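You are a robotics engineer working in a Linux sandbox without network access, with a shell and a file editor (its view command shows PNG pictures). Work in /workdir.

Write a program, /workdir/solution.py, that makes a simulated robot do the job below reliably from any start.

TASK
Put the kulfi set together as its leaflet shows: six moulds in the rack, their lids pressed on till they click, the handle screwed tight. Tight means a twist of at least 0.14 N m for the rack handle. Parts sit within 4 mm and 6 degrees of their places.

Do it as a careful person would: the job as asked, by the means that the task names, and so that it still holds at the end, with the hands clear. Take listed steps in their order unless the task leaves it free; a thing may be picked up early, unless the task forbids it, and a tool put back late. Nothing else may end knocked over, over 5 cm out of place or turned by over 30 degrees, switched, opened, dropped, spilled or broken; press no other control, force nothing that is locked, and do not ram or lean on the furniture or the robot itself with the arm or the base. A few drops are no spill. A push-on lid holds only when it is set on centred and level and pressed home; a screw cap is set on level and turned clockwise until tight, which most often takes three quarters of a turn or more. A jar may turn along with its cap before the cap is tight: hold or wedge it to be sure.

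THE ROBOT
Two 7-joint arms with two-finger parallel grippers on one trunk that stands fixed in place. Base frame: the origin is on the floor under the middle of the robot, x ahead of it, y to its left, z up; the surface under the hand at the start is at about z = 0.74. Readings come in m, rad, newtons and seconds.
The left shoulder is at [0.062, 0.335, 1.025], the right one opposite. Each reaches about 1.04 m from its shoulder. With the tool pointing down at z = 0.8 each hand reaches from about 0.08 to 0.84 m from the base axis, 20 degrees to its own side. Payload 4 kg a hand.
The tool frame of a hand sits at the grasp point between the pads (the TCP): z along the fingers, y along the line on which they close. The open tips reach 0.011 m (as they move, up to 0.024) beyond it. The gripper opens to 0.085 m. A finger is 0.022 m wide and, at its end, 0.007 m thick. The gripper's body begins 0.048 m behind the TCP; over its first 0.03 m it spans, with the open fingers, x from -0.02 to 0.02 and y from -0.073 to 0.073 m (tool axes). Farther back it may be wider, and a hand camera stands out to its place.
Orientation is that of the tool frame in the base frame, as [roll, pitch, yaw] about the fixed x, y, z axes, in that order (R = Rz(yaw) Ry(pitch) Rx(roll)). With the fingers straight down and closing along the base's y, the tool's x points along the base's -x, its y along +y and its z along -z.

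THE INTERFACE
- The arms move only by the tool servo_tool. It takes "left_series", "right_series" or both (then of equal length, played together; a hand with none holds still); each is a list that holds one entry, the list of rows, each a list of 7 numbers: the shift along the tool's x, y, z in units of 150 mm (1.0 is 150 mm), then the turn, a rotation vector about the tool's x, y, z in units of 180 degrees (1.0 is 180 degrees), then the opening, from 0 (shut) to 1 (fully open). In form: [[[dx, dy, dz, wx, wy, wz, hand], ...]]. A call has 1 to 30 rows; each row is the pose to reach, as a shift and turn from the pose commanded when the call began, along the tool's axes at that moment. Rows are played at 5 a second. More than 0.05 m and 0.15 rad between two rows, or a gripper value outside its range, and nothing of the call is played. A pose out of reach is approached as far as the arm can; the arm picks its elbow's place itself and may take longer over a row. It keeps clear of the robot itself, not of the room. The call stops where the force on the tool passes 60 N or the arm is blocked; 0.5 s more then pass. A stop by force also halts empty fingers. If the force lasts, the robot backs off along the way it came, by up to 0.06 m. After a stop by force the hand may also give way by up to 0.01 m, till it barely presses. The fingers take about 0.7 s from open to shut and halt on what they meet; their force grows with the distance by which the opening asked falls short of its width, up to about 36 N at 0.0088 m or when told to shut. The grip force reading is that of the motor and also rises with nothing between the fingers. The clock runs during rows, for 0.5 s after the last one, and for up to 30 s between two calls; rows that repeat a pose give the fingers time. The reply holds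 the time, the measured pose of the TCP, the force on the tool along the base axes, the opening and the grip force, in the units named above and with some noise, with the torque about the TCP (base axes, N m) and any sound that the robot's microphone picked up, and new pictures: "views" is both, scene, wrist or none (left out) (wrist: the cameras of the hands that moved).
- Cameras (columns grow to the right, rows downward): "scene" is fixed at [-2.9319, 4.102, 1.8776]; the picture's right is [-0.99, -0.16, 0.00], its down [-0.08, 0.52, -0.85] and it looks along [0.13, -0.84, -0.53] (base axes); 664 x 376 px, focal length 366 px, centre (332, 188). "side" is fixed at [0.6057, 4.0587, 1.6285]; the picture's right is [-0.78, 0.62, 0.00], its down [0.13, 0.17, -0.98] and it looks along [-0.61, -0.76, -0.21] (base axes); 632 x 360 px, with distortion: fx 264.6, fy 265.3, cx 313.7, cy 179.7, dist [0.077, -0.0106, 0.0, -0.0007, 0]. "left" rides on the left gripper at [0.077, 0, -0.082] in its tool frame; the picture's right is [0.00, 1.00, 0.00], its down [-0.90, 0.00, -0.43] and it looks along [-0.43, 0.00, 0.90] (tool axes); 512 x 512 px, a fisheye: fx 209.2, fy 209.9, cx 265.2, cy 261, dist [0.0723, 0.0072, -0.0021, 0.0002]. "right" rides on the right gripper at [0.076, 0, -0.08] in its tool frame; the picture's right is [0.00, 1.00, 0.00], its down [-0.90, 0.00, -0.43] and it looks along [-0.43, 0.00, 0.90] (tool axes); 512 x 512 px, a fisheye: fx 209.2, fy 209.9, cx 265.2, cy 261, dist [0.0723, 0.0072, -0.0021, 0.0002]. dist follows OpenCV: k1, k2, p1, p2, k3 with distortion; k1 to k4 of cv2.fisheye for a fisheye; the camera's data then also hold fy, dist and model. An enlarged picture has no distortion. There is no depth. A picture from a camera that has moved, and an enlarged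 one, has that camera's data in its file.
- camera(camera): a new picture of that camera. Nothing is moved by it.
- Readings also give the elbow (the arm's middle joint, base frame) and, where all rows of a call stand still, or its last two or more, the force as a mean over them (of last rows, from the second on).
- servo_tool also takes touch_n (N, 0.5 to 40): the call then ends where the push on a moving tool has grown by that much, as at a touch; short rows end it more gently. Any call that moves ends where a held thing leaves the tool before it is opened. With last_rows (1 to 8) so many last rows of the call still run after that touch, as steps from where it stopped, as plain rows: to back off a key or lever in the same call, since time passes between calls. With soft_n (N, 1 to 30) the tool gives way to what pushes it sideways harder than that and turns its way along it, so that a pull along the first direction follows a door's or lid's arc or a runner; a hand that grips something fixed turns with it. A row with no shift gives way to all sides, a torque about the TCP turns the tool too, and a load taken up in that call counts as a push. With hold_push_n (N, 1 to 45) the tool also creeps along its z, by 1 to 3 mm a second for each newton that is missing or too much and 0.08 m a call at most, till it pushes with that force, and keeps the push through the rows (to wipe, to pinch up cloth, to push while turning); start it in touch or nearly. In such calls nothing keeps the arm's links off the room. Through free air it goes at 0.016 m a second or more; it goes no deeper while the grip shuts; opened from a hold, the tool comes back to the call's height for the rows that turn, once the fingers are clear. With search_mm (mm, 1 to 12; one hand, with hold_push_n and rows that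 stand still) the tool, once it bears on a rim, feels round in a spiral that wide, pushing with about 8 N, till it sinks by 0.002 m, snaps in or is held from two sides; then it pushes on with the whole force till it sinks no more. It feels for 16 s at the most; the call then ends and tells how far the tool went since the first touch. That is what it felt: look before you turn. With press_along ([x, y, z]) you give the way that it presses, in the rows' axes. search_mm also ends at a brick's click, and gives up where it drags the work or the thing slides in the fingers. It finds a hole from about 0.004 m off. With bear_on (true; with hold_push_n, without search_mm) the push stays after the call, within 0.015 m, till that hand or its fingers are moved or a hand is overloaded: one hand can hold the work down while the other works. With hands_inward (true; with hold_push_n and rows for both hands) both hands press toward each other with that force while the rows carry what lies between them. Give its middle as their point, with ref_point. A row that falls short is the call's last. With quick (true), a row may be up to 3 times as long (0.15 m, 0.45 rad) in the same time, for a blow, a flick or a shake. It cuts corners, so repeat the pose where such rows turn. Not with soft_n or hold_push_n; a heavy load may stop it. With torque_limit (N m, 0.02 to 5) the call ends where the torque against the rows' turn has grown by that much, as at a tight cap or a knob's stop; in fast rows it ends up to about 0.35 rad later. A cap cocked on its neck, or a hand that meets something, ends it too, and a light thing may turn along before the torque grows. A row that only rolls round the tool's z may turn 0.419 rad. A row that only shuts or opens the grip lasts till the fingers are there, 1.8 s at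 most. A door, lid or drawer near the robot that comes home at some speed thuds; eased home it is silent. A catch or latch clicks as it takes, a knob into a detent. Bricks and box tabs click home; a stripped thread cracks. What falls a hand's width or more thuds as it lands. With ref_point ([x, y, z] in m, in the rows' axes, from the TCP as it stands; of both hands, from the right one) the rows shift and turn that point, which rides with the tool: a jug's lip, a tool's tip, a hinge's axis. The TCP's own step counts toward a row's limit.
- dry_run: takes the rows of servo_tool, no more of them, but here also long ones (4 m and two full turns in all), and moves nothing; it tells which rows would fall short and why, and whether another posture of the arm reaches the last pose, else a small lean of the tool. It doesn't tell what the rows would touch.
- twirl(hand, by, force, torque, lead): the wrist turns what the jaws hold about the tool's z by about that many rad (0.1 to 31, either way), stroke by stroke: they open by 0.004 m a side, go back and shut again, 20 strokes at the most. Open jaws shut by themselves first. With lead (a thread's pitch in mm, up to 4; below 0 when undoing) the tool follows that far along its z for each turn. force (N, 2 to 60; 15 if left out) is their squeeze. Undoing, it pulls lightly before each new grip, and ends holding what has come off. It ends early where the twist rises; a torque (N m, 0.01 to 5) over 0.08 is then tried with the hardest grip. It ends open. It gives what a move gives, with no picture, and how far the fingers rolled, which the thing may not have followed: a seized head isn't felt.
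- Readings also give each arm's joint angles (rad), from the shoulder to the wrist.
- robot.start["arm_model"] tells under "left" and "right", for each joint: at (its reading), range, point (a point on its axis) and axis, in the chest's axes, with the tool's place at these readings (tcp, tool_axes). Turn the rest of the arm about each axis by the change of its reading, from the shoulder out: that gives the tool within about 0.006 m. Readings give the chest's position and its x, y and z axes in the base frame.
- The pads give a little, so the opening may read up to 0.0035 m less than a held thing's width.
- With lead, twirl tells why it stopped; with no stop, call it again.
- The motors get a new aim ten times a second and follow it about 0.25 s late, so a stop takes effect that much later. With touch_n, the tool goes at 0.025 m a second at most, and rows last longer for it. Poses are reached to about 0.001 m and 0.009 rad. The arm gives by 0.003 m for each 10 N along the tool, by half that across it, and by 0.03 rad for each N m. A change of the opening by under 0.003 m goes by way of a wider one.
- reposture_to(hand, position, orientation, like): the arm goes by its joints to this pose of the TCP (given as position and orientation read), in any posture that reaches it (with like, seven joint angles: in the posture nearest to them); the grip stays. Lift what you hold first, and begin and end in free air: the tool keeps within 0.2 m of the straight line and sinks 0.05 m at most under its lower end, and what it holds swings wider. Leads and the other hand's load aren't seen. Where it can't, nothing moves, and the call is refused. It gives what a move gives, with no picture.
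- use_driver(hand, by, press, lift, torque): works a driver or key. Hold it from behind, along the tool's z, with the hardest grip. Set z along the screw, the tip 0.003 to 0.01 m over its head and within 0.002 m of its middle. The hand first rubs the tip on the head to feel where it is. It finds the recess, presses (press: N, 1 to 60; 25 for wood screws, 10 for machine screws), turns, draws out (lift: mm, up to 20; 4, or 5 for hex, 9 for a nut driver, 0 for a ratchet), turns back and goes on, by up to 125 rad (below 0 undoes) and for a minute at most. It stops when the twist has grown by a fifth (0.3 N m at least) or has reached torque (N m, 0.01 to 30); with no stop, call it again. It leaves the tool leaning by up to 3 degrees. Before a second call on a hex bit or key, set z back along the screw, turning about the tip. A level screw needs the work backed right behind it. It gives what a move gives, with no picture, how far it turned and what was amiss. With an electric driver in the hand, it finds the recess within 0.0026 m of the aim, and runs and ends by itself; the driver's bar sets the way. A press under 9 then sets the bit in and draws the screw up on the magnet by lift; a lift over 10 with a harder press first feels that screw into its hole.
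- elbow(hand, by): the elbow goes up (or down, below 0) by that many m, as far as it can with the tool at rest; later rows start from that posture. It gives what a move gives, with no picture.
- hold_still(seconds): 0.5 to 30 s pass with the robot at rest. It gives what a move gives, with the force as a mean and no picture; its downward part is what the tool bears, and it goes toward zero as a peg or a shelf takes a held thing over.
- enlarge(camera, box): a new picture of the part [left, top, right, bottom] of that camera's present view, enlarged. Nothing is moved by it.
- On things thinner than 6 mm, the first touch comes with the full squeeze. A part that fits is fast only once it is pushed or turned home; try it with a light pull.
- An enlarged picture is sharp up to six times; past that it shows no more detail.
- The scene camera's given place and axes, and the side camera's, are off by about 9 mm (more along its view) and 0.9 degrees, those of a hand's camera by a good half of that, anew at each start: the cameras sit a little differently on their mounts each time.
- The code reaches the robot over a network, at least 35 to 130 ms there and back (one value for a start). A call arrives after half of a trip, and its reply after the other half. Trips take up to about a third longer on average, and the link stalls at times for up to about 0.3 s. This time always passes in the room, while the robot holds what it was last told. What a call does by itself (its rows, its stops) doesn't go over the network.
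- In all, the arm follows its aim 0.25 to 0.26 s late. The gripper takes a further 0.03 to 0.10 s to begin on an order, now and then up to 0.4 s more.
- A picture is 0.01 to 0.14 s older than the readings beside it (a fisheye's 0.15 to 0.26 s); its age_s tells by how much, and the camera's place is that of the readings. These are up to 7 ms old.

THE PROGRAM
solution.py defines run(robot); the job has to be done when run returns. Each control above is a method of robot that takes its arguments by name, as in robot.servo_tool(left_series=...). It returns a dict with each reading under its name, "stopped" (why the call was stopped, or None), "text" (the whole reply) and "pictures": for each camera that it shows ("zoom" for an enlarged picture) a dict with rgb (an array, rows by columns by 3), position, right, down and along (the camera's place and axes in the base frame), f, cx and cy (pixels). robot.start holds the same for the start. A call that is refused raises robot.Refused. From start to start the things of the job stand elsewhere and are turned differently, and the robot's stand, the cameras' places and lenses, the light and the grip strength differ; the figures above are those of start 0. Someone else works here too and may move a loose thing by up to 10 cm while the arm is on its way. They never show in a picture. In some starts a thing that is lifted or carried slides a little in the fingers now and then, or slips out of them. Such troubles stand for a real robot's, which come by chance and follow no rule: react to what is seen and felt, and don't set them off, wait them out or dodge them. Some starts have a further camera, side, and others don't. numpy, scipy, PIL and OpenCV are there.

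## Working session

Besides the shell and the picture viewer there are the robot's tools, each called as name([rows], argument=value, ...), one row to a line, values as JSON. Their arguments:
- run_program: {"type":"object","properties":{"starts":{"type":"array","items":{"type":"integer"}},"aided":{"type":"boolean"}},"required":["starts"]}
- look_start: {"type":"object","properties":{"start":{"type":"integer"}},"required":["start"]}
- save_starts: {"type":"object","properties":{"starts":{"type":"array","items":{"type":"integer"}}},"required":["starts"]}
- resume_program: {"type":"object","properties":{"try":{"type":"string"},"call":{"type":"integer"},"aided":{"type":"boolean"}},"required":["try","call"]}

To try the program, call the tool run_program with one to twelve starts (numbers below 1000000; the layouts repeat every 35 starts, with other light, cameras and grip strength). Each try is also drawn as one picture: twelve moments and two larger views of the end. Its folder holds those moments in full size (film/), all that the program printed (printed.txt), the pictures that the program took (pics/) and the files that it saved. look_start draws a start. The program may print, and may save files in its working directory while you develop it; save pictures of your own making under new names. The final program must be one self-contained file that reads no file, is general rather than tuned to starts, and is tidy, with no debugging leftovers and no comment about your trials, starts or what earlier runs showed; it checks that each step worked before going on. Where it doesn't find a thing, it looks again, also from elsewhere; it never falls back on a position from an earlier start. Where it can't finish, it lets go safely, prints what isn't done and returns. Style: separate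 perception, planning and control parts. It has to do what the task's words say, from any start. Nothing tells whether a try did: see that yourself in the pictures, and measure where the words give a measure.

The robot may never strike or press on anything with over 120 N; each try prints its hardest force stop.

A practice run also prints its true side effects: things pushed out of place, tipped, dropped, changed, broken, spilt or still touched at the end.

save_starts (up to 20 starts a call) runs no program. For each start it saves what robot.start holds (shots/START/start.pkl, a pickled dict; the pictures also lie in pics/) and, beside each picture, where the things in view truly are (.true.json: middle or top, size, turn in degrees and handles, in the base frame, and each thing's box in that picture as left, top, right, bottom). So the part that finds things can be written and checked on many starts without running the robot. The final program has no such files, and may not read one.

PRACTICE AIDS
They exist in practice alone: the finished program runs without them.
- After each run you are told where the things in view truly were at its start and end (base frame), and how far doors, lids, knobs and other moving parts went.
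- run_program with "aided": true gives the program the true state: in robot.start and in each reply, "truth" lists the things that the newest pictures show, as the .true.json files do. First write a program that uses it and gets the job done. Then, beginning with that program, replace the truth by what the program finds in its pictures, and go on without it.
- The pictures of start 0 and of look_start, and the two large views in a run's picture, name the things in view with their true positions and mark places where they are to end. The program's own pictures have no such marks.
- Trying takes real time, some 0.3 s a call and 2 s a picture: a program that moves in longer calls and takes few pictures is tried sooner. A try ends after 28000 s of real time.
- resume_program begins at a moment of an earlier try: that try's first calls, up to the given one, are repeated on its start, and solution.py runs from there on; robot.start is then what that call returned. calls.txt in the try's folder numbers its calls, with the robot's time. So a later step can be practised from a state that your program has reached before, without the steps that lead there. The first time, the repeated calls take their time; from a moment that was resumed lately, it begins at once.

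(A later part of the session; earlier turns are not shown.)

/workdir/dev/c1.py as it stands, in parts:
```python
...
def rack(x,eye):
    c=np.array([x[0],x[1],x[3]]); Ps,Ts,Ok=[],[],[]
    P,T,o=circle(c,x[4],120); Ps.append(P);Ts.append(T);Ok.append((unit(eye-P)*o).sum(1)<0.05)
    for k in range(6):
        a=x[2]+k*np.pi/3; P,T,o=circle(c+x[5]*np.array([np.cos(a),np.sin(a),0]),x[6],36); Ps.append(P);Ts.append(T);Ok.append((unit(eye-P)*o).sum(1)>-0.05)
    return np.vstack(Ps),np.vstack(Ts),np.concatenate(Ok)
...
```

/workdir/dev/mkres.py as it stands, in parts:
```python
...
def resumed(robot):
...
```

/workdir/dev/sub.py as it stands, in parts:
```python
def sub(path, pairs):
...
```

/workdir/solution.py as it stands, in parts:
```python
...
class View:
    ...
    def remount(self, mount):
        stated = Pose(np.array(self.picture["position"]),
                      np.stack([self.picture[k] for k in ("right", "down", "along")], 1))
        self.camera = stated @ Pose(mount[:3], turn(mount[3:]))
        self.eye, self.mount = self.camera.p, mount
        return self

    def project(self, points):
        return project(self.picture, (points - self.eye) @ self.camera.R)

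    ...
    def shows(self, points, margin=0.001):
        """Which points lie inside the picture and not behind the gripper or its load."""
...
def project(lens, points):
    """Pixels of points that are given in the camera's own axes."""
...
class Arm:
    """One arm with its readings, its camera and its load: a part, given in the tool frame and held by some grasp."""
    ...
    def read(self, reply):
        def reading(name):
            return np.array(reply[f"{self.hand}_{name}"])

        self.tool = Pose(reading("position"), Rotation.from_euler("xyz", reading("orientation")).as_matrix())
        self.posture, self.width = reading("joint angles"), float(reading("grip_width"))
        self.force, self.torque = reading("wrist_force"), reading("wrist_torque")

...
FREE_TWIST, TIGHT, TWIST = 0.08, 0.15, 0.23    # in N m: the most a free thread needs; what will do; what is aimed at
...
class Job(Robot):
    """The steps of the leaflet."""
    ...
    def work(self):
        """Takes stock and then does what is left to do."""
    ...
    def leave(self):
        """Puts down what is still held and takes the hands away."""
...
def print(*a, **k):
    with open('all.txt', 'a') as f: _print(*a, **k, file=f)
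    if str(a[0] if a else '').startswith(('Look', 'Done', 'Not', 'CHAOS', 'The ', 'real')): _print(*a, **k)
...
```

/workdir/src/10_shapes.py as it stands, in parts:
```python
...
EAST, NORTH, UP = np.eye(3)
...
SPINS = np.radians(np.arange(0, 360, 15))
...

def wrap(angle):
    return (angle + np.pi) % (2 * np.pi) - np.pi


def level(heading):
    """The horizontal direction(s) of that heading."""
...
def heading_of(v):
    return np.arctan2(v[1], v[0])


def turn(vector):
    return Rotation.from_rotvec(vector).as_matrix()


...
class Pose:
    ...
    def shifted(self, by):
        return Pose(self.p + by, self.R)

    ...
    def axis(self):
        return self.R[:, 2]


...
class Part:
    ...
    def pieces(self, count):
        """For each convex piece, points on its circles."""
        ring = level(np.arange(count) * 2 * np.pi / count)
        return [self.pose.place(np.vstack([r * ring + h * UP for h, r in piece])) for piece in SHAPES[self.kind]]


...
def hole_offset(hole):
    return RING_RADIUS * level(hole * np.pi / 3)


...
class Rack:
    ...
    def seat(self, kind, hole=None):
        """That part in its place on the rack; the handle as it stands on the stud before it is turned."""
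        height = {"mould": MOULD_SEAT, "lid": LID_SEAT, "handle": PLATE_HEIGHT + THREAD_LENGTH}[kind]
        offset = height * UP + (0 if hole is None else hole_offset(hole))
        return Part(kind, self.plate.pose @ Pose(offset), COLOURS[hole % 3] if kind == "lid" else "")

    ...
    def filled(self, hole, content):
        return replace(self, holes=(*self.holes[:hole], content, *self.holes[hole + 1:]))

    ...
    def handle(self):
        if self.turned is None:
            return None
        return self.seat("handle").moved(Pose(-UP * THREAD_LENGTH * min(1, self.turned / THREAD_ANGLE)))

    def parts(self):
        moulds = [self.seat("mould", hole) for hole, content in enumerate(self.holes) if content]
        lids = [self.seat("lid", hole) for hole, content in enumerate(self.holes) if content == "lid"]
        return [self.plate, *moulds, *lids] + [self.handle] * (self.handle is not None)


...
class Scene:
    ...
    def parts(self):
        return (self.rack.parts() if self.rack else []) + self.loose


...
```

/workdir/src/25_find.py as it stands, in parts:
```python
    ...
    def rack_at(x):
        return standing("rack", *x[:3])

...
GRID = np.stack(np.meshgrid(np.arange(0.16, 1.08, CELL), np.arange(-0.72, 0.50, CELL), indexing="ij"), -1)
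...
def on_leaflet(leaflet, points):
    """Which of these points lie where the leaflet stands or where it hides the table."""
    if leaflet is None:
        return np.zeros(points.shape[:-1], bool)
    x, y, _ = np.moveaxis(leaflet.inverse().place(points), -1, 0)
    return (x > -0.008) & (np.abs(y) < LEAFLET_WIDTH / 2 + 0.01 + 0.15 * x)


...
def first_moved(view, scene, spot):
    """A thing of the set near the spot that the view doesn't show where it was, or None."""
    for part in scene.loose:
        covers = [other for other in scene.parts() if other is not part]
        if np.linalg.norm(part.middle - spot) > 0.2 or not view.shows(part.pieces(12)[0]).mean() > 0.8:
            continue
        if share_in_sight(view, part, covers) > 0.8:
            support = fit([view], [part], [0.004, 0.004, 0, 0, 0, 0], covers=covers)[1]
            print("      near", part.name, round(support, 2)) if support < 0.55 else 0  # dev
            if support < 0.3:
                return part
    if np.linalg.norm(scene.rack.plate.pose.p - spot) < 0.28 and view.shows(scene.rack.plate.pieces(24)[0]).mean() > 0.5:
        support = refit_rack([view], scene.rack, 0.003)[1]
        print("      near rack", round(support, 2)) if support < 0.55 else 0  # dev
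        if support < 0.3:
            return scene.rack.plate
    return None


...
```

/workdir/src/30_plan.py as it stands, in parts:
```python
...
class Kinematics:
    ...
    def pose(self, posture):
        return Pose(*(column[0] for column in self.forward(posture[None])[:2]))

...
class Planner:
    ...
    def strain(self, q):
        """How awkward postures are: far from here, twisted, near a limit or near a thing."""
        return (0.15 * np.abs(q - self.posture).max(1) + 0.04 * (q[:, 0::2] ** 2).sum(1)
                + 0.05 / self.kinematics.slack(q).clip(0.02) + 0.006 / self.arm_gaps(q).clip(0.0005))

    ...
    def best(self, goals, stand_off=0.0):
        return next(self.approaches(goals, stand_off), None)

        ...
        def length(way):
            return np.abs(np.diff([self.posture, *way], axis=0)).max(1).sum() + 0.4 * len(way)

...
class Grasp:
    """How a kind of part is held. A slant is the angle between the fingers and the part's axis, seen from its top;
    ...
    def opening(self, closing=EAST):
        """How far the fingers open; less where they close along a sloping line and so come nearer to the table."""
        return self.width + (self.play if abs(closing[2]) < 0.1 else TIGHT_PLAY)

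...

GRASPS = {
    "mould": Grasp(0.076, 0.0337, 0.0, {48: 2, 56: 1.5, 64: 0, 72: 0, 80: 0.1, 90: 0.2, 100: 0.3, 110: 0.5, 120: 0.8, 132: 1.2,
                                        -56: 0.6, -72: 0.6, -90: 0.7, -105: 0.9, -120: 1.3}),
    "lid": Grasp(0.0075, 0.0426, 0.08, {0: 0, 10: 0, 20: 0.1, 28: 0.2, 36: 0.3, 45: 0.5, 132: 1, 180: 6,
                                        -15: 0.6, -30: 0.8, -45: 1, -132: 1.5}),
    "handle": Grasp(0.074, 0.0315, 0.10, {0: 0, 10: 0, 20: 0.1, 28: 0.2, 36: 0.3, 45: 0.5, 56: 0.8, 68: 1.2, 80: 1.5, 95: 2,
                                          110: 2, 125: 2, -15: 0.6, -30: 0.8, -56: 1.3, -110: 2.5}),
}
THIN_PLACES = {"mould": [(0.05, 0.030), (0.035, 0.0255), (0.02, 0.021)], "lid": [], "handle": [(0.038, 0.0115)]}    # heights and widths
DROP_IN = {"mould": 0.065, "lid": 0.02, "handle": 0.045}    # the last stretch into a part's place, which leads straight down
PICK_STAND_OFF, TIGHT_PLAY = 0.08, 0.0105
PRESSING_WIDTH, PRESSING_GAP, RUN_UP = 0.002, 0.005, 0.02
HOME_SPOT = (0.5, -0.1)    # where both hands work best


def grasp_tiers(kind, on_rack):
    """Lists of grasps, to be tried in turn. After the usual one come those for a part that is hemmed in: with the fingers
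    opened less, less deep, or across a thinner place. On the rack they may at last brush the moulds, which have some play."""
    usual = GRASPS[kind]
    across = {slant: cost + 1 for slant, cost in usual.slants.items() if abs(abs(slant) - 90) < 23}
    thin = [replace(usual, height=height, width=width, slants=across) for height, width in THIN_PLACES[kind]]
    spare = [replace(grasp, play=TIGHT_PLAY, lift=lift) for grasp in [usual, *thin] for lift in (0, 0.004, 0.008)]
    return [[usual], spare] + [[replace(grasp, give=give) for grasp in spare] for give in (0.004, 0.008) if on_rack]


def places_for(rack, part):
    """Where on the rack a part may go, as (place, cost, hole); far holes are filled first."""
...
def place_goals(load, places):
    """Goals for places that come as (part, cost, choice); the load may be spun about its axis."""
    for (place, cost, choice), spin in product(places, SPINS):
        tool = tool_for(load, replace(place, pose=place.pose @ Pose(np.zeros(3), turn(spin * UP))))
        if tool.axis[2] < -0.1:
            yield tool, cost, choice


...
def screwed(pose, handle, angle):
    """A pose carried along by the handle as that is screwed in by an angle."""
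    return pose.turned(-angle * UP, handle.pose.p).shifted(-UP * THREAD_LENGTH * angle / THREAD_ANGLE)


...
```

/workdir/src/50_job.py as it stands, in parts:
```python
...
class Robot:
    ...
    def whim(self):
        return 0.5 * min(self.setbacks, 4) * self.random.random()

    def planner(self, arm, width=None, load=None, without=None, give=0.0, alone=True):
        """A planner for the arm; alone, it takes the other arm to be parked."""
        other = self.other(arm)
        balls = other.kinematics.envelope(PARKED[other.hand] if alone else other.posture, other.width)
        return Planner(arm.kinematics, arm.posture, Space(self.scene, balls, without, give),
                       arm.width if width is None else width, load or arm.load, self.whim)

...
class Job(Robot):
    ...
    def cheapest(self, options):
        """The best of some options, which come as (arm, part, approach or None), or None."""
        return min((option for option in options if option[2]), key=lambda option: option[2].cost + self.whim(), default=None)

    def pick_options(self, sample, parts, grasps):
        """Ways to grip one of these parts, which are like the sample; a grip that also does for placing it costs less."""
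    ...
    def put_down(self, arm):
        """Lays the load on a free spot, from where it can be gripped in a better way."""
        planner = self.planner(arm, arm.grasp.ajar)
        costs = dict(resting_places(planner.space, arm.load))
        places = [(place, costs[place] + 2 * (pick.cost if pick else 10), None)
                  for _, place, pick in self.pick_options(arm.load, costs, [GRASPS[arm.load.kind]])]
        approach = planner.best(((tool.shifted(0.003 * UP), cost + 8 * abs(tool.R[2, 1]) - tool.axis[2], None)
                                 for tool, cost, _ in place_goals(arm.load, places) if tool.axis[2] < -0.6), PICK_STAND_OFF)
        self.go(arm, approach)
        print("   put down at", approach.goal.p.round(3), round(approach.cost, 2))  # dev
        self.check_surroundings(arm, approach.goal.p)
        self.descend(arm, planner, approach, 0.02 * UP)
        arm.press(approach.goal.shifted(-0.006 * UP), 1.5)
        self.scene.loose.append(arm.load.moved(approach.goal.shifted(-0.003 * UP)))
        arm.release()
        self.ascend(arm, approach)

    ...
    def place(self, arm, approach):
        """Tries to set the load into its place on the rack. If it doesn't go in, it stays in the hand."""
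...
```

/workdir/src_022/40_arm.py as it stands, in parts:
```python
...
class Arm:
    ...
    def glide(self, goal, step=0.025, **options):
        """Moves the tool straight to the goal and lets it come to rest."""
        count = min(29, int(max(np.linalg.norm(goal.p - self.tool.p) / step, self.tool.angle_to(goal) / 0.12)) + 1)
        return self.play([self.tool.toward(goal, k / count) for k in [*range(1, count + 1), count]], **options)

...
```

```bash
cd /workdir && rm -rf src_028 && cp -r src src_028; for s in 175 177 181 190 191 176 184; do echo "== $s"; grep -E "turn |stroke" runs/028_start$s/all.txt | tail -7 | cut -c1-120; done; grep -h "lids" runs/028_*/all.txt | cut -c1-130; grep -h "handle 0" runs/028_*/all.txt | grep -o "handle 0.* True"
```

```text
== 175
   turn 1.51 1.51 left 2.71 0 twist 0.125 [-0.6 -1.6  0.2]
   turn 1.55 1.55 left 2.67 0 twist 0.178 [-2.2 -1.3  0.4]
   turn 1.59 1.59 left 2.63 0 twist 0.181 [-1.  -2.7  0.3]
   turn 1.63 1.63 left 2.59 0 twist 0.174 [-0.2  0.  -1.2]
   turn 1.67 1.67 left 2.55 0 twist 0.172 [-0.1 -2.3  0.9]
   turn 1.71 1.7 left 2.51 0 twist 0.207 [-3.1 -2.9 -0.2]
   turn 1.75 1.74 left 2.47 0 twist 0.413 [-3.  -3.2 -0.8]
== 177
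   turn 1.42 1.43 left 2.79 1 twist 0.086 [ 1.3 -1.1  0. ]
   turn 1.46 1.46 left 2.75 0 twist 0.148 [-2.5  0.5 -0.1]
   turn 1.5 1.5 left 2.71 0 twist 0.168 [-3.7 -0.5 -1.5]
   turn 1.54 1.54 left 2.67 0 twist 0.212 [-2.3  2.7 -0.4]
   turn 1.58 1.58 left 2.63 0 twist 0.064 [-0.2  1.6 -0.4]
   turn 1.7 1.7 left 2.51 3 twist -0.104 [ 1.3 -1.8  0.2]
   turn 1.74 1.73 left 2.47 2 twist 0.364 [-2.3  2.   0.2]
== 181
   turn 1.52 1.51 left 2.7 2 twist 0.1 [ 0.7 -0.4 -0.1]
   turn 1.56 1.55 left 2.66 1 twist 0.1 [ 0.1 -0.7 -0.2]
   turn 1.6 1.6 left 2.62 0 twist 0.197 [ 0.9  0.2 -1. ]
   turn 1.64 1.64 left 2.58 0 twist 0.173 [-1.6  1.  -0.1]
   turn 1.68 1.68 left 2.54 0 twist 0.153 [ 0.8 -0.4 -0.1]
   turn 1.72 1.71 left 2.5 0 twist 0.196 [ 0.2  2.2 -0.3]
   turn 1.76 1.75 left 2.46 0 twist 0.338 [-2.6  2.6  0.2]
== 190
   turn 1.53 1.53 left 2.68 0 twist 0.121 [-0.2 -0.7  0.6]
   turn 1.57 1.57 left 2.64 0 twist 0.17 [ 0.2 -0.6  1. ]
   turn 1.61 1.61 left 2.6 0 twist 0.161 [-3.5  1.3  0.6]
   turn 1.65 1.66 left 2.56 0 twist 0.2 [-3.6  0.4  0.7]
   turn 1.69 1.68 left 2.52 0 twist 0.228 [1.3 1.6 0.2]
   turn 1.73 1.73 left 2.48 0 twist 0.222 [0.8 2.1 0.3]
   turn 1.77 1.77 left 2.44 0 twist 0.361 [0.8 2.2 3.1]
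== 191
   turn 1.51 1.51 left 2.71 0 twist 0.189 [-2.  -2.6  0.9]
   turn 1.55 1.54 left 2.67 0 twist 0.162 [-2.2 -2.6  1. ]
   turn 1.59 1.59 left 2.63 0 twist 0.16 [-3.  -2.6  2.7]
   turn 1.63 1.63 left 2.59 0 twist 0.156 [-2.7 -1.7  0.3]
   turn 1.67 1.67 left 2.55 0 twist 0.209 [-2.5 -0.4 -0.5]
   turn 1.71 1.7 left 2.51 0 twist 0.214 [-4.5  0.   3.4]
   turn 1.75 1.75 left 2.47 0 twist 0.314 [-0.6  2.5  0.1]
== 176
   turn 1.49 1.49 left 2.72 0 twist 0.148 [-2.5 -1.7  0.3]
   turn 1.53 1.53 left 2.68 0 twist 0.125 [-2.4 -3.3 -0.2]
   turn 1.57 1.57 left 2.64 0 twist 0.173 [-4.2 -3.8  1.7]
   turn 1.61 1.61 left 2.6 0 twist 0.192 [-2.7 -0.7  0.9]
   turn 1.65 1.65 left 2.56 0 twist 0.159 [-3.1  0.4 -0.7]
   turn 1.69 1.69 left 2.52 0 twist 0.222 [-2.   1.7 -2.5]
   turn 1.73 1.73 left 2.48 0 twist 0.281 [-0.9  2.4 -3. ]
== 184
   turn 1.42 1.42 left 2.79 1 twist 0.094 [-2.4 -0.7 -0.1]
   turn 1.46 1.46 left 2.75 0 twist 0.175 [ 1.6 -0.7  3.3]
   turn 1.5 1.5 left 2.71 0 twist 0.153 [ 0.3 -1.7  3.8]
   turn 1.54 1.53 left 2.67 0 twist 0.154 [ 0.9 -2.9  1.4]
   turn 1.58 1.58 left 2.63 0 twist 0.208 [-1.4 -1.   0.2]
   turn 1.62 1.62 left 2.59 0 twist 0.181 [-1.8 -1.7  0.5]
   turn 1.66 1.66 left 2.55 0 twist 0.23 [-1.7 -2.   1.7]
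   lids [(2.0, 0.89), (1.7, 0.89), (2.3, 0.81), (0.5, 0.69), (0.8, 0.8), (2.5, 0.81)]
   lids [(2.1, 0.86), (1.6, 0.88), (1.6, 0.81), (1.3, 0.84), (0.3, 0.83), (2.4, 0.87)]
   lids [(0.9, 0.84), (0.9, 0.85), (0.9, 0.76), (0.9, 0.72), (1.3, 0.77), (0.6, 0.84)]
   lids [(1.6, 0.92), (1.4, 0.89), (0.2, 0.84), (0.9, 0.7), (0.7, 0.84), (1.2, 0.86)]
   lids [(1.6, 0.91), (0.7, 0.9), (0.7, 0.87), (1.5, 0.77), (1.3, 0.82), (0.6, 0.9)]
   lids [(0.8, 0.88), (1.1, 0.86), (0.7, 0.81), (1.7, 0.83), (0.7, 0.83), (1.6, 0.88)]
   lids [(1.3, 0.94), (0.1, 0.88), (0.4, 0.79), (0.7, 0.84), (0.5, 0.87), (1.0, 0.89)]
   lids [(1.5, 0.81), (1.3, 0.86), (1.3, 0.74), (1.4, 0.77), (1.7, 0.84), (1.7, 0.82)]
   lids [(0.5, 0.88), (0.5, 0.8), (1.1, 0.76), (0.9, 0.77), (1.0, 0.81), (1.7, 0.87)]
   lids [(0.4, 0.82), (2.0, 0.89), (2.0, 0.72), (0.2, 0.78), (0.8, 0.82), (1.3, 0.82)]
   lids [(0.6, 0.86), (0.8, 0.86), (1.1, 0.78), (1.5, 0.8), (2.0, 0.83), (1.8, 0.84)]
   lids [(1.3, 0.86), (0.5, 0.85), (0.6, 0.87), (2.0, 0.85), (1.9, 0.88), (1.2, 0.91)]
handle 0.94 True
handle 0.95 True
handle 0.95 True
handle 0.94 True
handle 0.94 True
handle 0.94 True
handle 0.93 True
handle 0.94 True
handle 0.95 True
handle 0.96 True
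handle 0.93 True
handle 0.85 True
```

```bash
cd /workdir && for s in 175 181 185 190 192; do echo "== $s"; grep -v survey runs/028_start$s/all.txt | grep -B2 -A5 "fingers shut" | grep -E "picks|part|Looking" | cut -c1-150; done; for s in 028_start179 028_start192 025_start143; do echo "== $s"; grep -B6 -A4 "didn't go" runs/$s/all.txt | cut -c1-130; done
```

```text
== 175
right picks green lid at [ 0.828 -0.232  0.747] slant 10 tilt 0.0 cost 1.5
   part 0.86 [0.2 0.6 0. ]
Looking again, since the right fingers shut to 0.000 m, which doesn't fit the green lid.
right picks green lid at [ 0.852 -0.171  0.747] slant 20 tilt 0.0 cost 2.2
   part 0.85 [-2.7  2.   0. ]
== 181
right picks green lid at [ 0.411 -0.517  0.747] slant -30 tilt 0.0 cost 2.91
   part 0.91 [-1.  -0.3  0. ]
Looking again, since the right fingers shut to 0.000 m, which doesn't fit the green lid.
right picks green lid at [ 0.47  -0.449  0.747] slant 0 tilt 0.0 cost 1.43
   part 0.9 [ 0.1 -0.7  0. ]
== 185
right picks yellow lid at [0.534 0.145 0.747] slant 10 tilt 0.0 cost 0.81
   part 0.83 [ 0.1 -0.3  0. ]
Looking again, since the right fingers shut to 0.000 m, which doesn't fit the yellow lid.
right picks yellow lid at [0.533 0.065 0.747] slant 10 tilt 0.0 cost 1.32
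   part 0.78 [-0.2  0.6  0. ]
== 190
right picks pink lid at [ 0.528 -0.014  0.747] slant 0 tilt 0.0 cost 0.76
   part 0.81 [0.4 0.7 0. ]
Looking again, since the right fingers shut to 0.000 m, which doesn't fit the pink lid.
right picks pink lid at [0.44  0.03  0.747] slant 0 tilt 0.0 cost 0.88
   part 0.85 [-0.3 -0.7  0. ]
== 192
right picks yellow lid at [ 0.624 -0.441  0.747] slant -15 tilt 0.0 cost 2.47
   part 0.83 [-0.2 -0.6  0. ]
Looking again, since the right fingers shut to 0.000 m, which doesn't fit the yellow lid.
right picks yellow lid at [ 0.7   -0.392  0.747] slant 0 tilt 0.0 cost 1.96
   part 0.79 [-0.8 -0.5  0. ]
== 028_start179
right picks mould at [ 0.447 -0.26   0.752] slant 72 tilt -0.0 cost 2.53
   part 0.68 [-1.   0.4  0. ]
   load 0.87 [-1.1  1.   0.1] [ 0.1 -0.1  0.4]
   rack 0.79 [-0.3 -0.5  0. ] 0.1
   load 0.45 [ 0.5  1.5 -2.1] [ 0.4 -1.6  1.5]
   in [0.5 0.7 9. ] [-0.2 -0.1  0.4]
The mould didn't go into its place.
   rack 0.79 [-0.8 -2.6  0. ] 0.4
   load 0.5 [ 0.2 -0.7 -2. ] [-0.6  0.5 -2. ]
   load 0.6 [0.8 0.9 1.6] [-2.  -1.5 -5.7]
   in [-0.4  0.6 -0.8] [-0.9  0.2  1.5]
== 028_start192
right picks mould at [ 0.612 -0.278  0.752] slant 72 tilt -0.0 cost 1.92
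   part 0.62 [-0.3 -0.2  0. ]
   load 0.72 [-2.8  0.7  1.8] [-0.  -0.1 -0. ]
   rack 0.86 [-0.2 -0.2  0. ] 0.2
   load 0.79 [ 1.3 -0.1 -0.2] [ 0.2 -0.1  0.6]
   in [-0.2  0.2 17.1] [-0.3  0.5  0.4]
The mould didn't go into its place.
   rack 0.88 [0. 0. 0.] 0.1
   load 0.81 [-1.  -0.1  0.5] [-0.2  0.2 -0.7]
   in [ 0.9 -0.3 -1.5] [-0.7 -0.2  1.4]
   seat mould 3 0.93 [ 0.  -0.2  0. ]
== 025_start143
right picks mould at [ 0.425 -0.071  0.752] slant 64 tilt -0.0 cost 0.78
   part 0.79 [-1.2 -0.1  0. ]
   load 0.78 [-1.2 -0.8 -0.2] [-0.1  0.3 -0.1]
   rack 0.89 [-0.7 -0.8  0. ] 0.6
   load 0.79 [ 1.  -0.3  0.2] [-0.   0.1 -0. ]
   in [-0.3 -0.3  5.5] [-0.6 -0.4 -0.5]
The mould didn't go into its place.
   rack 0.9 [-1.2 -0.8  0. ] 0.2
   load 0.56 [-1.2 -1.8 -0.9] [0.6 1.4 1.2]
   in [ 0.7 -0.2 -1. ] [ 0.4 -0.5  0.9]
   seat mould 5 0.93 [ 1.3 -0.7  0. ]
--
right picks mould at [ 0.619 -0.302  0.752] slant 72 tilt -0.0 cost 2.2
   part 0.65 [-0.3 -1.1  0. ]
   load 0.78 [ 1.  -0.3  1. ] [-0.  -0.6 -0.1]
   rack 0.9 [0.1 0.2 0. ] 0.3
   load 0.48 [ 4.1 -1.   1.4] [-0.7  0.5 -2. ]
   in [-0.2 -0.6  8.8] [ 0.5 -0.5  0.5]
The mould didn't go into its place.
   rack 0.85 [-0.  -0.2  0. ] 0.4
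   load 0.5 [0.1 0.4 0. ] [ 0.  -0.2  0.1]
   load 0.75 [-0.2 -2.   3.8] [-1.5  2.9 -3.5]
   in [-0.8  0.5 -1.2] [ 0.8 -0.9  0.7]
```

```bash
cd /workdir && cat > dev/body2.py <<'E'
_call = Arm.call
def call(self, control, **a):
    r = _call(self, control, **a)
    if r.get('heard'): print('HEARD', r['heard'])
    return r
Arm.call = call
Job.turned_enough = lambda self: sum(twist > FREE_TWIST for twist in self.twists) >= 28
def run(robot):
    job = resumed(robot)
    job.work()
    job.leave()
E
python dev/mkres.py 022_start108 dev/body2.py && python -m py_compile solution.py
```

```text
call 346 of 022_start108
```

resume_program(try="022_start108", call=346, aided=true)

```text
start 108: the program ran to its end; ended at 1145 s after 295 calls; force stops 0; side effects: none; picture: runs/029_start108/film.png
truly, at the start (base frame, m): kulfi rack middle [0.618, -0.113, 0.773], turned -92.0 degrees; kulfi mould middle [0.424, -0.071, 0.752], turned 140.0 degrees; kulfi mould middle [0.524, -0.283, 0.752], turned -31.0 degrees; kulfi mould middle [0.551, 0.066, 0.752], turned 140.0 degrees; kulfi mould middle [0.618, -0.303, 0.752], turned -14.0 degrees; kulfi mould middle [0.708, 0.054, 0.752], turned 146.0 degrees; kulfi mould middle [0.696, -0.273, 0.752], turned -27.0 degrees; green mould lid middle [0.803, 0.072, 0.747], turned 7.0 degrees; yellow mould lid middle [0.436, -0.326, 0.747], turned -86.0 degrees; pink mould lid middle [0.698, 0.173, 0.747], turned 103.0 degrees; green mould lid middle [0.748, -0.407, 0.747], turned 63.0 degrees; yellow mould lid middle [0.803, 0.181, 0.747], turned -27.0 degrees; pink mould lid middle [0.764, -0.281, 0.747], turned -24.0 degrees; rack handle middle [0.784, -0.085, 0.783], turned 53.0 degrees; pan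 support middle [0.595, 0.38, 0.766], turned -90.0 degrees; crown cover middle [0.715, 0.255, 0.747], turned -90.0 degrees
truly, at the end (base frame, m): kulfi rack middle [0.619, -0.11, 0.773], turned -96.0 degrees; kulfi mould middle [0.672, -0.088, 0.787], turned -51.0 degrees; kulfi mould middle [0.667, -0.144, 0.787], turned 68.0 degrees; kulfi mould middle [0.625, -0.054, 0.787], turned -81.0 degrees; kulfi mould middle [0.565, -0.134, 0.787], turned -36.0 degrees; kulfi mould middle [0.612, -0.168, 0.787], turned 9.0 degrees; kulfi mould middle [0.572, -0.076, 0.787], turned -52.0 degrees; green mould lid middle [0.612, -0.168, 0.829], turned -14.0 degrees; yellow mould lid middle [0.667, -0.144, 0.829], turned -32.0 degrees; pink mould lid middle [0.565, -0.134, 0.829], turned 113.0 degrees; green mould lid middle [0.625, -0.054, 0.829], turned 87.0 degrees; yellow mould lid middle [0.572, -0.075, 0.831], turned -97.0 degrees; pink mould lid middle [0.672, -0.088, 0.829], turned 47.0 degrees; rack handle middle [0.619, -0.11, 0.837], turned 61.0 degrees; pan support middle [0.595, 0.38, 0.766], turned -90.0 degrees
4  0.5  0.1] [-0.2  0.2  0.1]
   rack 0.79 [-0.5  0.1  0. ] 0.2
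   seat handle None 0.9 [-0.2 -0.2 -0.3]
   rack 0.77 [-0.1  0.1  0. ] 1.1
   hold left [ 0.1  1.  -0.8] [-2.2  2.7 11.9] [-0.243  -0.8865 -0.3938] [-0.1  1.6 -1.1  0.7  0.   1.2  1.8]
   stroke (0, array([-0.462 ,  0.8869,  0.    ]), np.float64(3.0000000000000004)) [ 0.4  0.8 -0.   0.9  0.   1.5  0.1]
   rack 0.71 [ 0.2 -0.4  0. ] 1.0
   turn 1.28 1.28 left 2.93 3 twist -0.043 [1.2 0.8 0.1]
   turn 1.32 1.32 left 2.89 2 twist 0.037 [-1.5  1.2  1.6]
   turn 1.36 1.36 left 2.85 1 twist 0.067 [-1.8  2.   2.9]
   turn 1.4 1.39 left 2.81 0 twist 0.094 [-2.   1.9  2.5]
   turn 1.44 1.44 left 2.77 0 twist 0.104 [-0.4  0.9  2.3]
   turn 1.48 1.48 left 2.73 0 twist 0.118 [ 1.8  0.4 -0.1]
   turn 1.52 1.51 left 2.69 0 twist 0.151 [2.6 1.2 1.8]
   turn 1.56 1.56 left 2.65 0 twist 0.184 [2.1 1.8 2.2]
   turn 1.6 1.6 left 2.61 0 twist 0.2 [0.  1.2 2.9]
   turn 1.64 1.64 left 2.57 0 twist 0.183 [-0.5 -0.6  4.3]
   turn 1.68 1.68 left 2.53 0 twist 0.193 [-1.1 -1.1  4. ]
   turn 1.72 1.72 left 2.49 0 twist 0.296 [-1.6  0.5  3.4]
   turn 1.76 1.76 left 2.45 0 twist 0.355 [-2.   0.6  3.1]
   turn 1.8 1.79 left 2.41 0 twist 0.301 [-1.6 -0.6  2.6]
   turn 1.84 1.85 left 2.37 0 twist 0.297 [-4.3 -0.4  6.9]
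   turn 1.88 1.88 left 2.33 0 twist 0.201 [-5.4 -1.7  4.2]
   turn 1.92 1.91 left 2.29 0 twist 0.248 [-3.6 -2.2  3.9]
   turn 1.96 1.96 left 2.25 0 twist 0.169 [-3.4 -0.9  2.1]
   turn 2.0 2.0 left 2.21 0 twist 0.203 [-2.9  0.1  1.9]
   turn 2.04 2.04 left 2.17 0 twist 0.247 [-2.9 -1.1  2.8]
   turn 2.08 2.07 left 2.13 0 twist 0.342 [-3.8 -1.   2.1]
   turn 2.12 2.12 left 2.09 0 twist 0.391 [-4.1  0.8  2.1]
   turn 2.16 2.16 left 2.05 0 twist 0.387 [-3.4 -0.3  0. ]
   turn 2.2 2.2 left 2.01 0 twist 0.323 [-5.8 -0.6  0.2]
   turn 2.24 2.24 left 1.97 0 twist 0.36 [-5.9  0.1 -1.2]
   turn 2.28 2.28 left 1.93 0 twist 0.327 [-6.7 -1.3 -0.6]
   turn 2.32 2.32 left 1.89 0 twist 0.29 [-6.6 -0.8  0. ]
   turn 2.36 2.36 left 1.85 0 twist 0.312 [-6.4 -1.6  0.2]
   turn 2.4 2.4 left 1.81 0 twist 0.349 [-5.3 -0.3 -0.4]
   turn 2.44 2.44 left 1.77 0 twist 0.374 [-4.6 -0.1 -1.7]
   turn 2.48 2.48 left 1.73 0 twist 0.442 [-6.5  1.  -3. ]
   rack 0.86 [0.1 2.8 0. ] 3.4
   hole 0 0.34 0.83 'lid';   hole 1 0.31 0.88 'lid';   hole 2 0.25 0.76 'lid';   hole 3 0.22 0.81 'lid';   hole 4 0.34 0.85 'lid';   hole 5 0.23 0.88 'lid';   handle 0.93 True
   lids [(0.8, 0.83), (1.0, 0.88), (1.0, 0.76), (0.4, 0.81), (1.7, 0.85), (0.2, 0.88)]
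```

```bash
cd /workdir && cat > mkfinal.sh <<'E'
#!/bin/bash
cat src/*.py | grep -v '# dev$' > solution.py && python -m py_compile solution.py && wc -l solution.py
E
chmod +x mkfinal.sh; ./mkfinal.sh; grep -n -i -E "dev|globals|open\(|pickle|truth" solution.py; awk '{ if (length($0)>120) n++; if (length($0)>m) m=length($0) } END {print n, m}' solution.py; awk 'length($0)>120 {print FILENAME":"FNR": "length($0)}' <(grep -v '# dev$' -h src/*.py) | wc -l; python -m pyflakes solution.py 2>&1 | head; python - <<'E'
import ast,re,collections
s=open('/workdir/solution.py').read(); t=ast.parse(s)
names=[]
for n in ast.walk(t):
    if isinstance(n,(ast.FunctionDef,ast.ClassDef)): names.append(n.name)
for n in t.body:
    if isinstance(n,ast.Assign):
        for x in ast.walk(n.targets[0]):
            if isinstance(x,ast.Name): names.append(x.id)
    if isinstance(n,(ast.Import,ast.ImportFrom)): names+= [(a.asname or a.name) for a in n.names]
print([n for n in set(names) if len(re.findall(r'\b'+re.escape(n)+r'\b',s))<2])
# unused locals
for f in ast.walk(t):
    if isinstance(f,ast.FunctionDef):
        st={x.id for x in ast.walk(f) if isinstance(x,ast.Name) and isinstance(x.ctx,ast.Store)}|{a.arg for a in f.args.args}
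        ld={x.id for x in ast.walk(f) if isinstance(x,ast.Name) and isinstance(x.ctx,ast.Load)}
        u=st-ld-{'_','self'}
        if u: print(f.name,u)
E
```

```text
2065 solution.py
36 136
36
python3.13: No module named pyflakes
['run', 'wrap', '__matmul__']
```

```bash
cd /workdir && for f in src/*.py; do awk -v f=$f 'length($0)>120 && $0 !~ /# dev$/ {print f":"FNR": "$0}' $f; done; grep -n "\bwrap\b" dev/*.py | head -3
```

```text
src/25_find.py:7:         rows = [np.sqrt(weights) * ((view.remount(x[3:]).project(rack_at(x).pose.place(local)) - edges) * normals).sum(1)
src/25_find.py:94:         score = sum(cv2.filter2D(edges[window][..., k], -1, stencil[..., k], borderType=cv2.BORDER_CONSTANT) for k in (0, 1))
src/25_find.py:127:     score *= (np.roll(paper, -7, 0) - np.roll(paper, 9, 0)).clip(0) * (np.abs(GRID[..., 0] - 0.8) < 0.2) * (GRID[..., 1] < 0.2)
src/25_find.py:224:         part, others, play = rack.handle or rack.seat(kind), replace(rack, turned=None), [0.001, 0.001, 0.002, 0.04, 0.04, 0]
src/25_find.py:263:     if np.linalg.norm(scene.rack.plate.pose.p - spot) < 0.28 and view.shows(scene.rack.plate.pieces(24)[0]).mean() > 0.5:
src/25_find.py:283:             scores = [at_cells(maps[content], draft.pose.place(hole_offset(hole))) for hole, content in enumerate(former.holes)]
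src/25_find.py:296:     return ((GRID[..., 0] > 0.19) & (GRID[..., 1] > scene.wall) & (GRID[..., 1] < 0.43) & ~on_leaflet(scene.leaflet, points)
src/25_find.py:368:     """For poses that come as rows (middle, axis): how long a stretch of the outline lies on edges, and how long it is."""
src/25_find.py:382:     """Likely poses round the centre of a part that may lie in any way. Random ones are bred, the best with the most care."""
src/25_find.py:384:     poses = np.hstack([centre + random.uniform(-1, 1, (150000, 3)) * [0.12, 0.12, 0.05], random.normal(size=(150000, 3))])
src/30_plan.py:21:         self.tool = Pose(np.array(model["tcp"]) + chest, Rotation.from_matrix(np.array(model["tool_axes"]).T).as_matrix())
src/30_plan.py:205:                 yield replace(draft, posture=outside[good][(self.strain(at_goal) + self.strain(outside))[good].argmin()])
src/30_plan.py:316:     "mould": Grasp(0.076, 0.0337, 0.0, {48: 2, 56: 1.5, 64: 0, 72: 0, 80: 0.1, 90: 0.2, 100: 0.3, 110: 0.5, 120: 0.8, 132: 1.2,
src/30_plan.py:320:     "handle": Grasp(0.074, 0.0315, 0.10, {0: 0, 10: 0, 20: 0.1, 28: 0.2, 36: 0.3, 45: 0.5, 56: 0.8, 68: 1.2, 80: 1.5, 95: 2,
src/30_plan.py:323: THIN_PLACES = {"mould": [(0.05, 0.030), (0.035, 0.0255), (0.02, 0.021)], "lid": [], "handle": [(0.038, 0.0115)]}    # heights and widths
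src/30_plan.py:324: DROP_IN = {"mould": 0.065, "lid": 0.02, "handle": 0.045}    # the last stretch into a part's place, which leads straight down
src/30_plan.py:331:     """Lists of grasps, to be tried in turn. After the usual one come those for a part that is hemmed in: with the fingers
src/30_plan.py:332:     opened less, less deep, or across a thinner place. On the rack they may at last brush the moulds, which have some play."""
src/30_plan.py:389:     """Goals for gripping a part with fingers that point down at least so much; the choice is (grasp, slant, closing line)."""
src/30_plan.py:442:         for aside, heading, lean in product((0, -0.006, 0.006, -0.012, 0.012), SPINS[::2] + heading_of(way), (0, 0.3, 0.6)):
src/30_plan.py:448:     """Goals from which the fingertips can hold the plate's rim down, between two moulds, leaving room round the handle."""
src/30_plan.py:477:                 strokes.append(replace(approach, choice=(*approach.choice[1:], sweep - 0.2), cost=approach.cost + 5 / sweep))
src/40_arm.py:48:         rows = [[*map(float, step.p / 0.15), *map(float, Rotation.from_matrix(step.R).as_rotvec() / np.pi), self.opening]
src/50_job.py:221:         return self.planner(arm, grasp.ajar, load).best(place_goals(load, places_for(self.scene.rack, load)), grasp.stand_off)
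src/50_job.py:225:         return min((option for option in options if option[2]), key=lambda option: option[2].cost + self.whim(), default=None)
src/50_job.py:228:         """Ways to grip one of these parts, which are like the sample; a grip that also does for placing it costs less."""
src/50_job.py:236:                 yield arm, part, self.planner(arm, grasp.opening(), without=part, give=grasp.give).best(goals, PICK_STAND_OFF)
src/50_job.py:247:         """Picks up a part of that name, first one that lies on the rack. If none can be gripped, it pushes one clear."""
src/50_job.py:253:         option = next(filter(None, (self.cheapest(self.pick_options(parts[0], parts, grasps)) for grasps in tiers)), None)
src/50_job.py:283:             arm.glide(arm.tool.shifted(0.06 * (seen.pose.axis if seen.kind == "mould" and seen.pose.axis[2] > 0.7 else UP)))
src/50_job.py:311:                                  for tool, cost, _ in place_goals(arm.load, places) if tool.axis[2] < -0.6), PICK_STAND_OFF)
src/50_job.py:389:         """Brings the shut fingertips near the best of these goals on the rack. Returns the approach, ending in touch."""
src/50_job.py:401:         """Presses a lid that hasn't clicked with the fingertips; one that was home already sits low and stays silent."""
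src/50_job.py:457:         """Whether the twist has reached its aim, or has stayed short of it for so long that the fingers must be slipping."""
src/50_job.py:475:                 stopped = arm.play([screwed(start, rack.handle, step) for step in steps], torque_limit=FREE_TWIST)["stopped"]
src/50_job.py:547:     print(f"Not done: {'; '.join(undone)}." if undone else f"Done; the handle was tightened with {max(job.twists):.2f} N m.")
dev/f1.py:10:        if nm=='kulfi rack': sc.rack=Rack(standing('rack',c[0],c[1],np.pi/2+wrap(6*np.radians(t['yaw'])-3*np.pi)/6))
dev/kin.py:4:def wrap(a): return (a + np.pi) % (2 * np.pi) - np.pi
dev/mkresume.py:36:open('/workdir/solution.py','w').write(src+open('/workdir/dev/wrap.py').read()+code)
```

```bash
cd /workdir && cat > dev/ed.py <<'E'
from sub import sub
sub('src/10_shapes.py',[
('''def wrap(angle):
    return (angle + np.pi) % (2 * np.pi) - np.pi


''',''),
])
sub('src/25_find.py',[
('''        rows = [np.sqrt(weights) * ((view.remount(x[3:]).project(rack_at(x).pose.place(local)) - edges) * normals).sum(1)
''','''        pose = rack_at(x).pose
        rows = [np.sqrt(weights) * ((view.remount(x[3:]).project(pose.place(local)) - edges) * normals).sum(1)
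'''),
('''borderType=cv2.BORDER_CONSTANT) for k in (0, 1))''','''borderType=cv2.BORDER_CONSTANT)
                    for k in (0, 1))'''),
('''.clip(0) * (np.abs(GRID[..., 0] - 0.8) < 0.2) * (GRID[..., 1] < 0.2)''','''.clip(0)
    score *= (np.abs(GRID[..., 0] - 0.8) < 0.2) & (GRID[..., 1] < 0.2)'''),
('''        part, others, play = rack.handle or rack.seat(kind), replace(rack, turned=None), [0.001, 0.001, 0.002, 0.04, 0.04, 0]
    else:
        part, others, play = rack.seat(kind, hole), rack.filled(hole, ""), [0.0005, 0.0005, 0.0005, 0.025, 0.025, 0]
''','''        part, others = rack.handle or rack.seat(kind), replace(rack, turned=None)
        play = [0.001, 0.001, 0.002, 0.04, 0.04, 0]
    else:
        part, others = rack.seat(kind, hole), rack.filled(hole, "")
        play = [0.0005, 0.0005, 0.0005, 0.025, 0.025, 0]
'''),
('''    if np.linalg.norm(scene.rack.plate.pose.p - spot) < 0.28 and view.shows(scene.rack.plate.pieces(24)[0]).mean() > 0.5:
''','''    plate = scene.rack.plate
    if np.linalg.norm(plate.pose.p - spot) < 0.28 and view.shows(plate.pieces(24)[0]).mean() > 0.5:
'''),
('''            return scene.rack.plate
''','''            return plate
'''),
('''draft.pose.place(hole_offset(hole))) for hole, content in enumerate(former.holes)]''','''draft.pose.place(hole_offset(hole)))
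                      for hole, content in enumerate(former.holes)]'''),
('''(GRID[..., 1] < 0.43) & ~on_leaflet(scene.leaflet, points)
''','''(GRID[..., 1] < 0.43)
            & ~on_leaflet(scene.leaflet, points)
'''),
('''"""For poses that come as rows (middle, axis): how long a stretch of the outline lies on edges, and how long it is."""''',
 '''"""For poses that come as rows (middle, axis): the length of outline that lies on edges, and its whole length."""'''),
('''"""Likely poses round the centre of a part that may lie in any way. Random ones are bred, the best with the most care."""''',
 '''"""Likely poses of a part that lies near the centre in any way; the best of many random ones are bred in rounds."""'''),
('''    poses = np.hstack([centre + random.uniform(-1, 1, (150000, 3)) * [0.12, 0.12, 0.05], random.normal(size=(150000, 3))])
''','''    middles = centre + random.uniform(-1, 1, (150000, 3)) * [0.12, 0.12, 0.05]
    poses = np.hstack([middles, random.normal(size=middles.shape)])
'''),
])
sub('src/30_plan.py',[
('''        self.tool = Pose(np.array(model["tcp"]) + chest, Rotation.from_matrix(np.array(model["tool_axes"]).T).as_matrix())
''','''        tool_axes = Rotation.from_matrix(np.array(model["tool_axes"]).T).as_matrix()
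        self.tool = Pose(np.array(model["tcp"]) + chest, tool_axes)
'''),
('''                yield replace(draft, posture=outside[good][(self.strain(at_goal) + self.strain(outside))[good].argmin()])
''','''                strain = self.strain(at_goal) + self.strain(outside)
                yield replace(draft, posture=outside[good][strain[good].argmin()])
'''),
(('GRASPS = {','PICK_STAND_OFF, TIGHT_PLAY'),'''GRASPS = {
    "mould": Grasp(height=0.076, width=0.0337, stand_off=0.0,
                   slants={48: 2, 56: 1.5, 64: 0, 72: 0, 80: 0.1, 90: 0.2, 100: 0.3, 110: 0.5, 120: 0.8, 132: 1.2,
                           -56: 0.6, -72: 0.6, -90: 0.7, -105: 0.9, -120: 1.3}),
    "lid": Grasp(height=0.0075, width=0.0426, stand_off=0.08,
                 slants={0: 0, 10: 0, 20: 0.1, 28: 0.2, 36: 0.3, 45: 0.5, 132: 1, 180: 6,
                         -15: 0.6, -30: 0.8, -45: 1, -132: 1.5}),
    "handle": Grasp(height=0.074, width=0.0315, stand_off=0.10,
                    slants={0: 0, 10: 0, 20: 0.1, 28: 0.2, 36: 0.3, 45: 0.5, 56: 0.8, 68: 1.2, 80: 1.5, 95: 2,
                            110: 2, 125: 2, -15: 0.6, -30: 0.8, -56: 1.3, -110: 2.5}),
}
# Other places where a part can be held, as (height, width).
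THIN_PLACES = {"mould": [(0.05, 0.030), (0.035, 0.0255), (0.02, 0.021)], "lid": [], "handle": [(0.038, 0.0115)]}
# The last stretch into a part's place, which leads straight down.
DROP_IN = {"mould": 0.065, "lid": 0.02, "handle": 0.045}
'''),
(('    """Lists of grasps, to be tried','    usual = GRASPS[kind]'),'''    """Lists of grasps, to be tried in turn.

    After the usual one come those for a part that is hemmed in: with the fingers opened less, less deep, or across
    a thinner place. On the rack they may at last brush the moulds, which have some play.
    """
'''),
('''"""Goals for gripping a part with fingers that point down at least so much; the choice is (grasp, slant, closing line)."""''',
 '''"""Goals for gripping a part with fingers that dip at least so much; the choice is (grasp, slant, closing line)."""'''),
('''        for aside, heading, lean in product((0, -0.006, 0.006, -0.012, 0.012), SPINS[::2] + heading_of(way), (0, 0.3, 0.6)):
''','''        headings = SPINS[::2] + heading_of(way)
        for aside, heading, lean in product((0, -0.006, 0.006, -0.012, 0.012), headings, (0, 0.3, 0.6)):
'''),
('''"""Goals from which the fingertips can hold the plate's rim down, between two moulds, leaving room round the handle."""''',
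 '''"""Goals from which the fingertips can hold the plate's rim down between two moulds, well clear of the handle."""'''),
('''                strokes.append(replace(approach, choice=(*approach.choice[1:], sweep - 0.2), cost=approach.cost + 5 / sweep))
''','''                choice = (*approach.choice[1:], sweep - 0.2)
                strokes.append(replace(approach, choice=choice, cost=approach.cost + 5 / sweep))
'''),
])
sub('src/40_arm.py',[
('''        rows = [[*map(float, step.p / 0.15), *map(float, Rotation.from_matrix(step.R).as_rotvec() / np.pi), self.opening]
''','''        rows = [np.r_[step.p / 0.15, Rotation.from_matrix(step.R).as_rotvec() / np.pi, self.opening].tolist()
'''),
])
sub('src/50_job.py',[
('''        return self.planner(arm, grasp.ajar, load).best(place_goals(load, places_for(self.scene.rack, load)), grasp.stand_off)
''','''        goals = place_goals(load, places_for(self.scene.rack, load))
        return self.planner(arm, grasp.ajar, load).best(goals, grasp.stand_off)
'''),
('''        return min((option for option in options if option[2]), key=lambda option: option[2].cost + self.whim(), default=None)
''','''        workable = (option for option in options if option[2])
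        return min(workable, key=lambda option: option[2].cost + self.whim(), default=None)
'''),
('''"""Ways to grip one of these parts, which are like the sample; a grip that also does for placing it costs less."""''',
 '''"""Ways to grip one of these parts, which are like the sample; a grip that also does for placing costs less."""'''),
('''                yield arm, part, self.planner(arm, grasp.opening(), without=part, give=grasp.give).best(goals, PICK_STAND_OFF)
''','''                planner = self.planner(arm, grasp.opening(), without=part, give=grasp.give)
                yield arm, part, planner.best(goals, PICK_STAND_OFF)
'''),
('''"""Picks up a part of that name, first one that lies on the rack. If none can be gripped, it pushes one clear."""''',
 '''"""Picks up a part of that name, first any that lies on the rack. If none can be gripped, pushes one clear."""'''),
('''        option = next(filter(None, (self.cheapest(self.pick_options(parts[0], parts, grasps)) for grasps in tiers)), None)
''','''        picks = (self.cheapest(self.pick_options(parts[0], parts, grasps)) for grasps in tiers)
        option = next(filter(None, picks), None)
'''),
('''            arm.glide(arm.tool.shifted(0.06 * (seen.pose.axis if seen.kind == "mould" and seen.pose.axis[2] > 0.7 else UP)))
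''','''            in_hole = seen.kind == "mould" and seen.pose.axis[2] > 0.7
            arm.glide(arm.tool.shifted(0.06 * (seen.pose.axis if in_hole else UP)))
'''),
('''        approach = planner.best(((tool.shifted(0.003 * UP), cost + 8 * abs(tool.R[2, 1]) - tool.axis[2], None)
                                 for tool, cost, _ in place_goals(arm.load, places) if tool.axis[2] < -0.6), PICK_STAND_OFF)
''','''        goals = [(tool.shifted(0.003 * UP), cost + 8 * abs(tool.R[2, 1]) - tool.axis[2], None)
                 for tool, cost, _ in place_goals(arm.load, places) if tool.axis[2] < -0.6]
        approach = planner.best(goals, PICK_STAND_OFF)
'''),
('''"""Brings the shut fingertips near the best of these goals on the rack. Returns the approach, ending in touch."""''',
 '''"""Brings the shut fingertips near the best of these goals on the rack. Returns an approach ending in touch."""'''),
('''"""Presses a lid that hasn't clicked with the fingertips; one that was home already sits low and stays silent."""''',
 '''"""Presses a lid home with the fingertips; one that was home already sits low and stays silent."""'''),
('''"""Whether the twist has reached its aim, or has stayed short of it for so long that the fingers must be slipping."""''',
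 '''"""Whether the twist has reached its aim, or has stayed short of it so long that the fingers must slip."""'''),
('''                stopped = arm.play([screwed(start, rack.handle, step) for step in steps], torque_limit=FREE_TWIST)["stopped"]
''','''                poses = [screwed(start, rack.handle, step) for step in steps]
                stopped = arm.play(poses, torque_limit=FREE_TWIST)["stopped"]
'''),
('''    print(f"Not done: {'; '.join(undone)}." if undone else f"Done; the handle was tightened with {max(job.twists):.2f} N m.")
''','''    if undone:
        print(f"Not done: {'; '.join(undone)}.")
    else:
        print(f"Done; the handle was tightened with {max(job.twists):.2f} N m.")
'''),
('''def run(robot):
''','''def run(robot):
    """Does the job. After each mishap it takes stock anew and goes on from there."""
'''),
])
E
python dev/ed.py && ./mkfinal.sh && awk 'length($0)>120 {print FNR": "$0}' solution.py; python - <<'E'
import re
s=open('/workdir/solution.py').read()
print([m.start() for m in re.finditer(r'\n\n\n\n',s)], [l for l in s.splitlines() if l.rstrip()!=l])
for m in re.finditer(r'(\n+)(def |class |@|# ====)',s):
    if len(m.group(1))==2: print(s[m.end()-len(m.group(2)):m.end()+40].split('\n')[0])
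E
```

```text
2093 solution.py
[] []
# ============================================
class View:
def hull_of(view, points):
class EdgeSearch:
def leaning(heading, lean, roll=0.0):
class Mishap(Exception):
```

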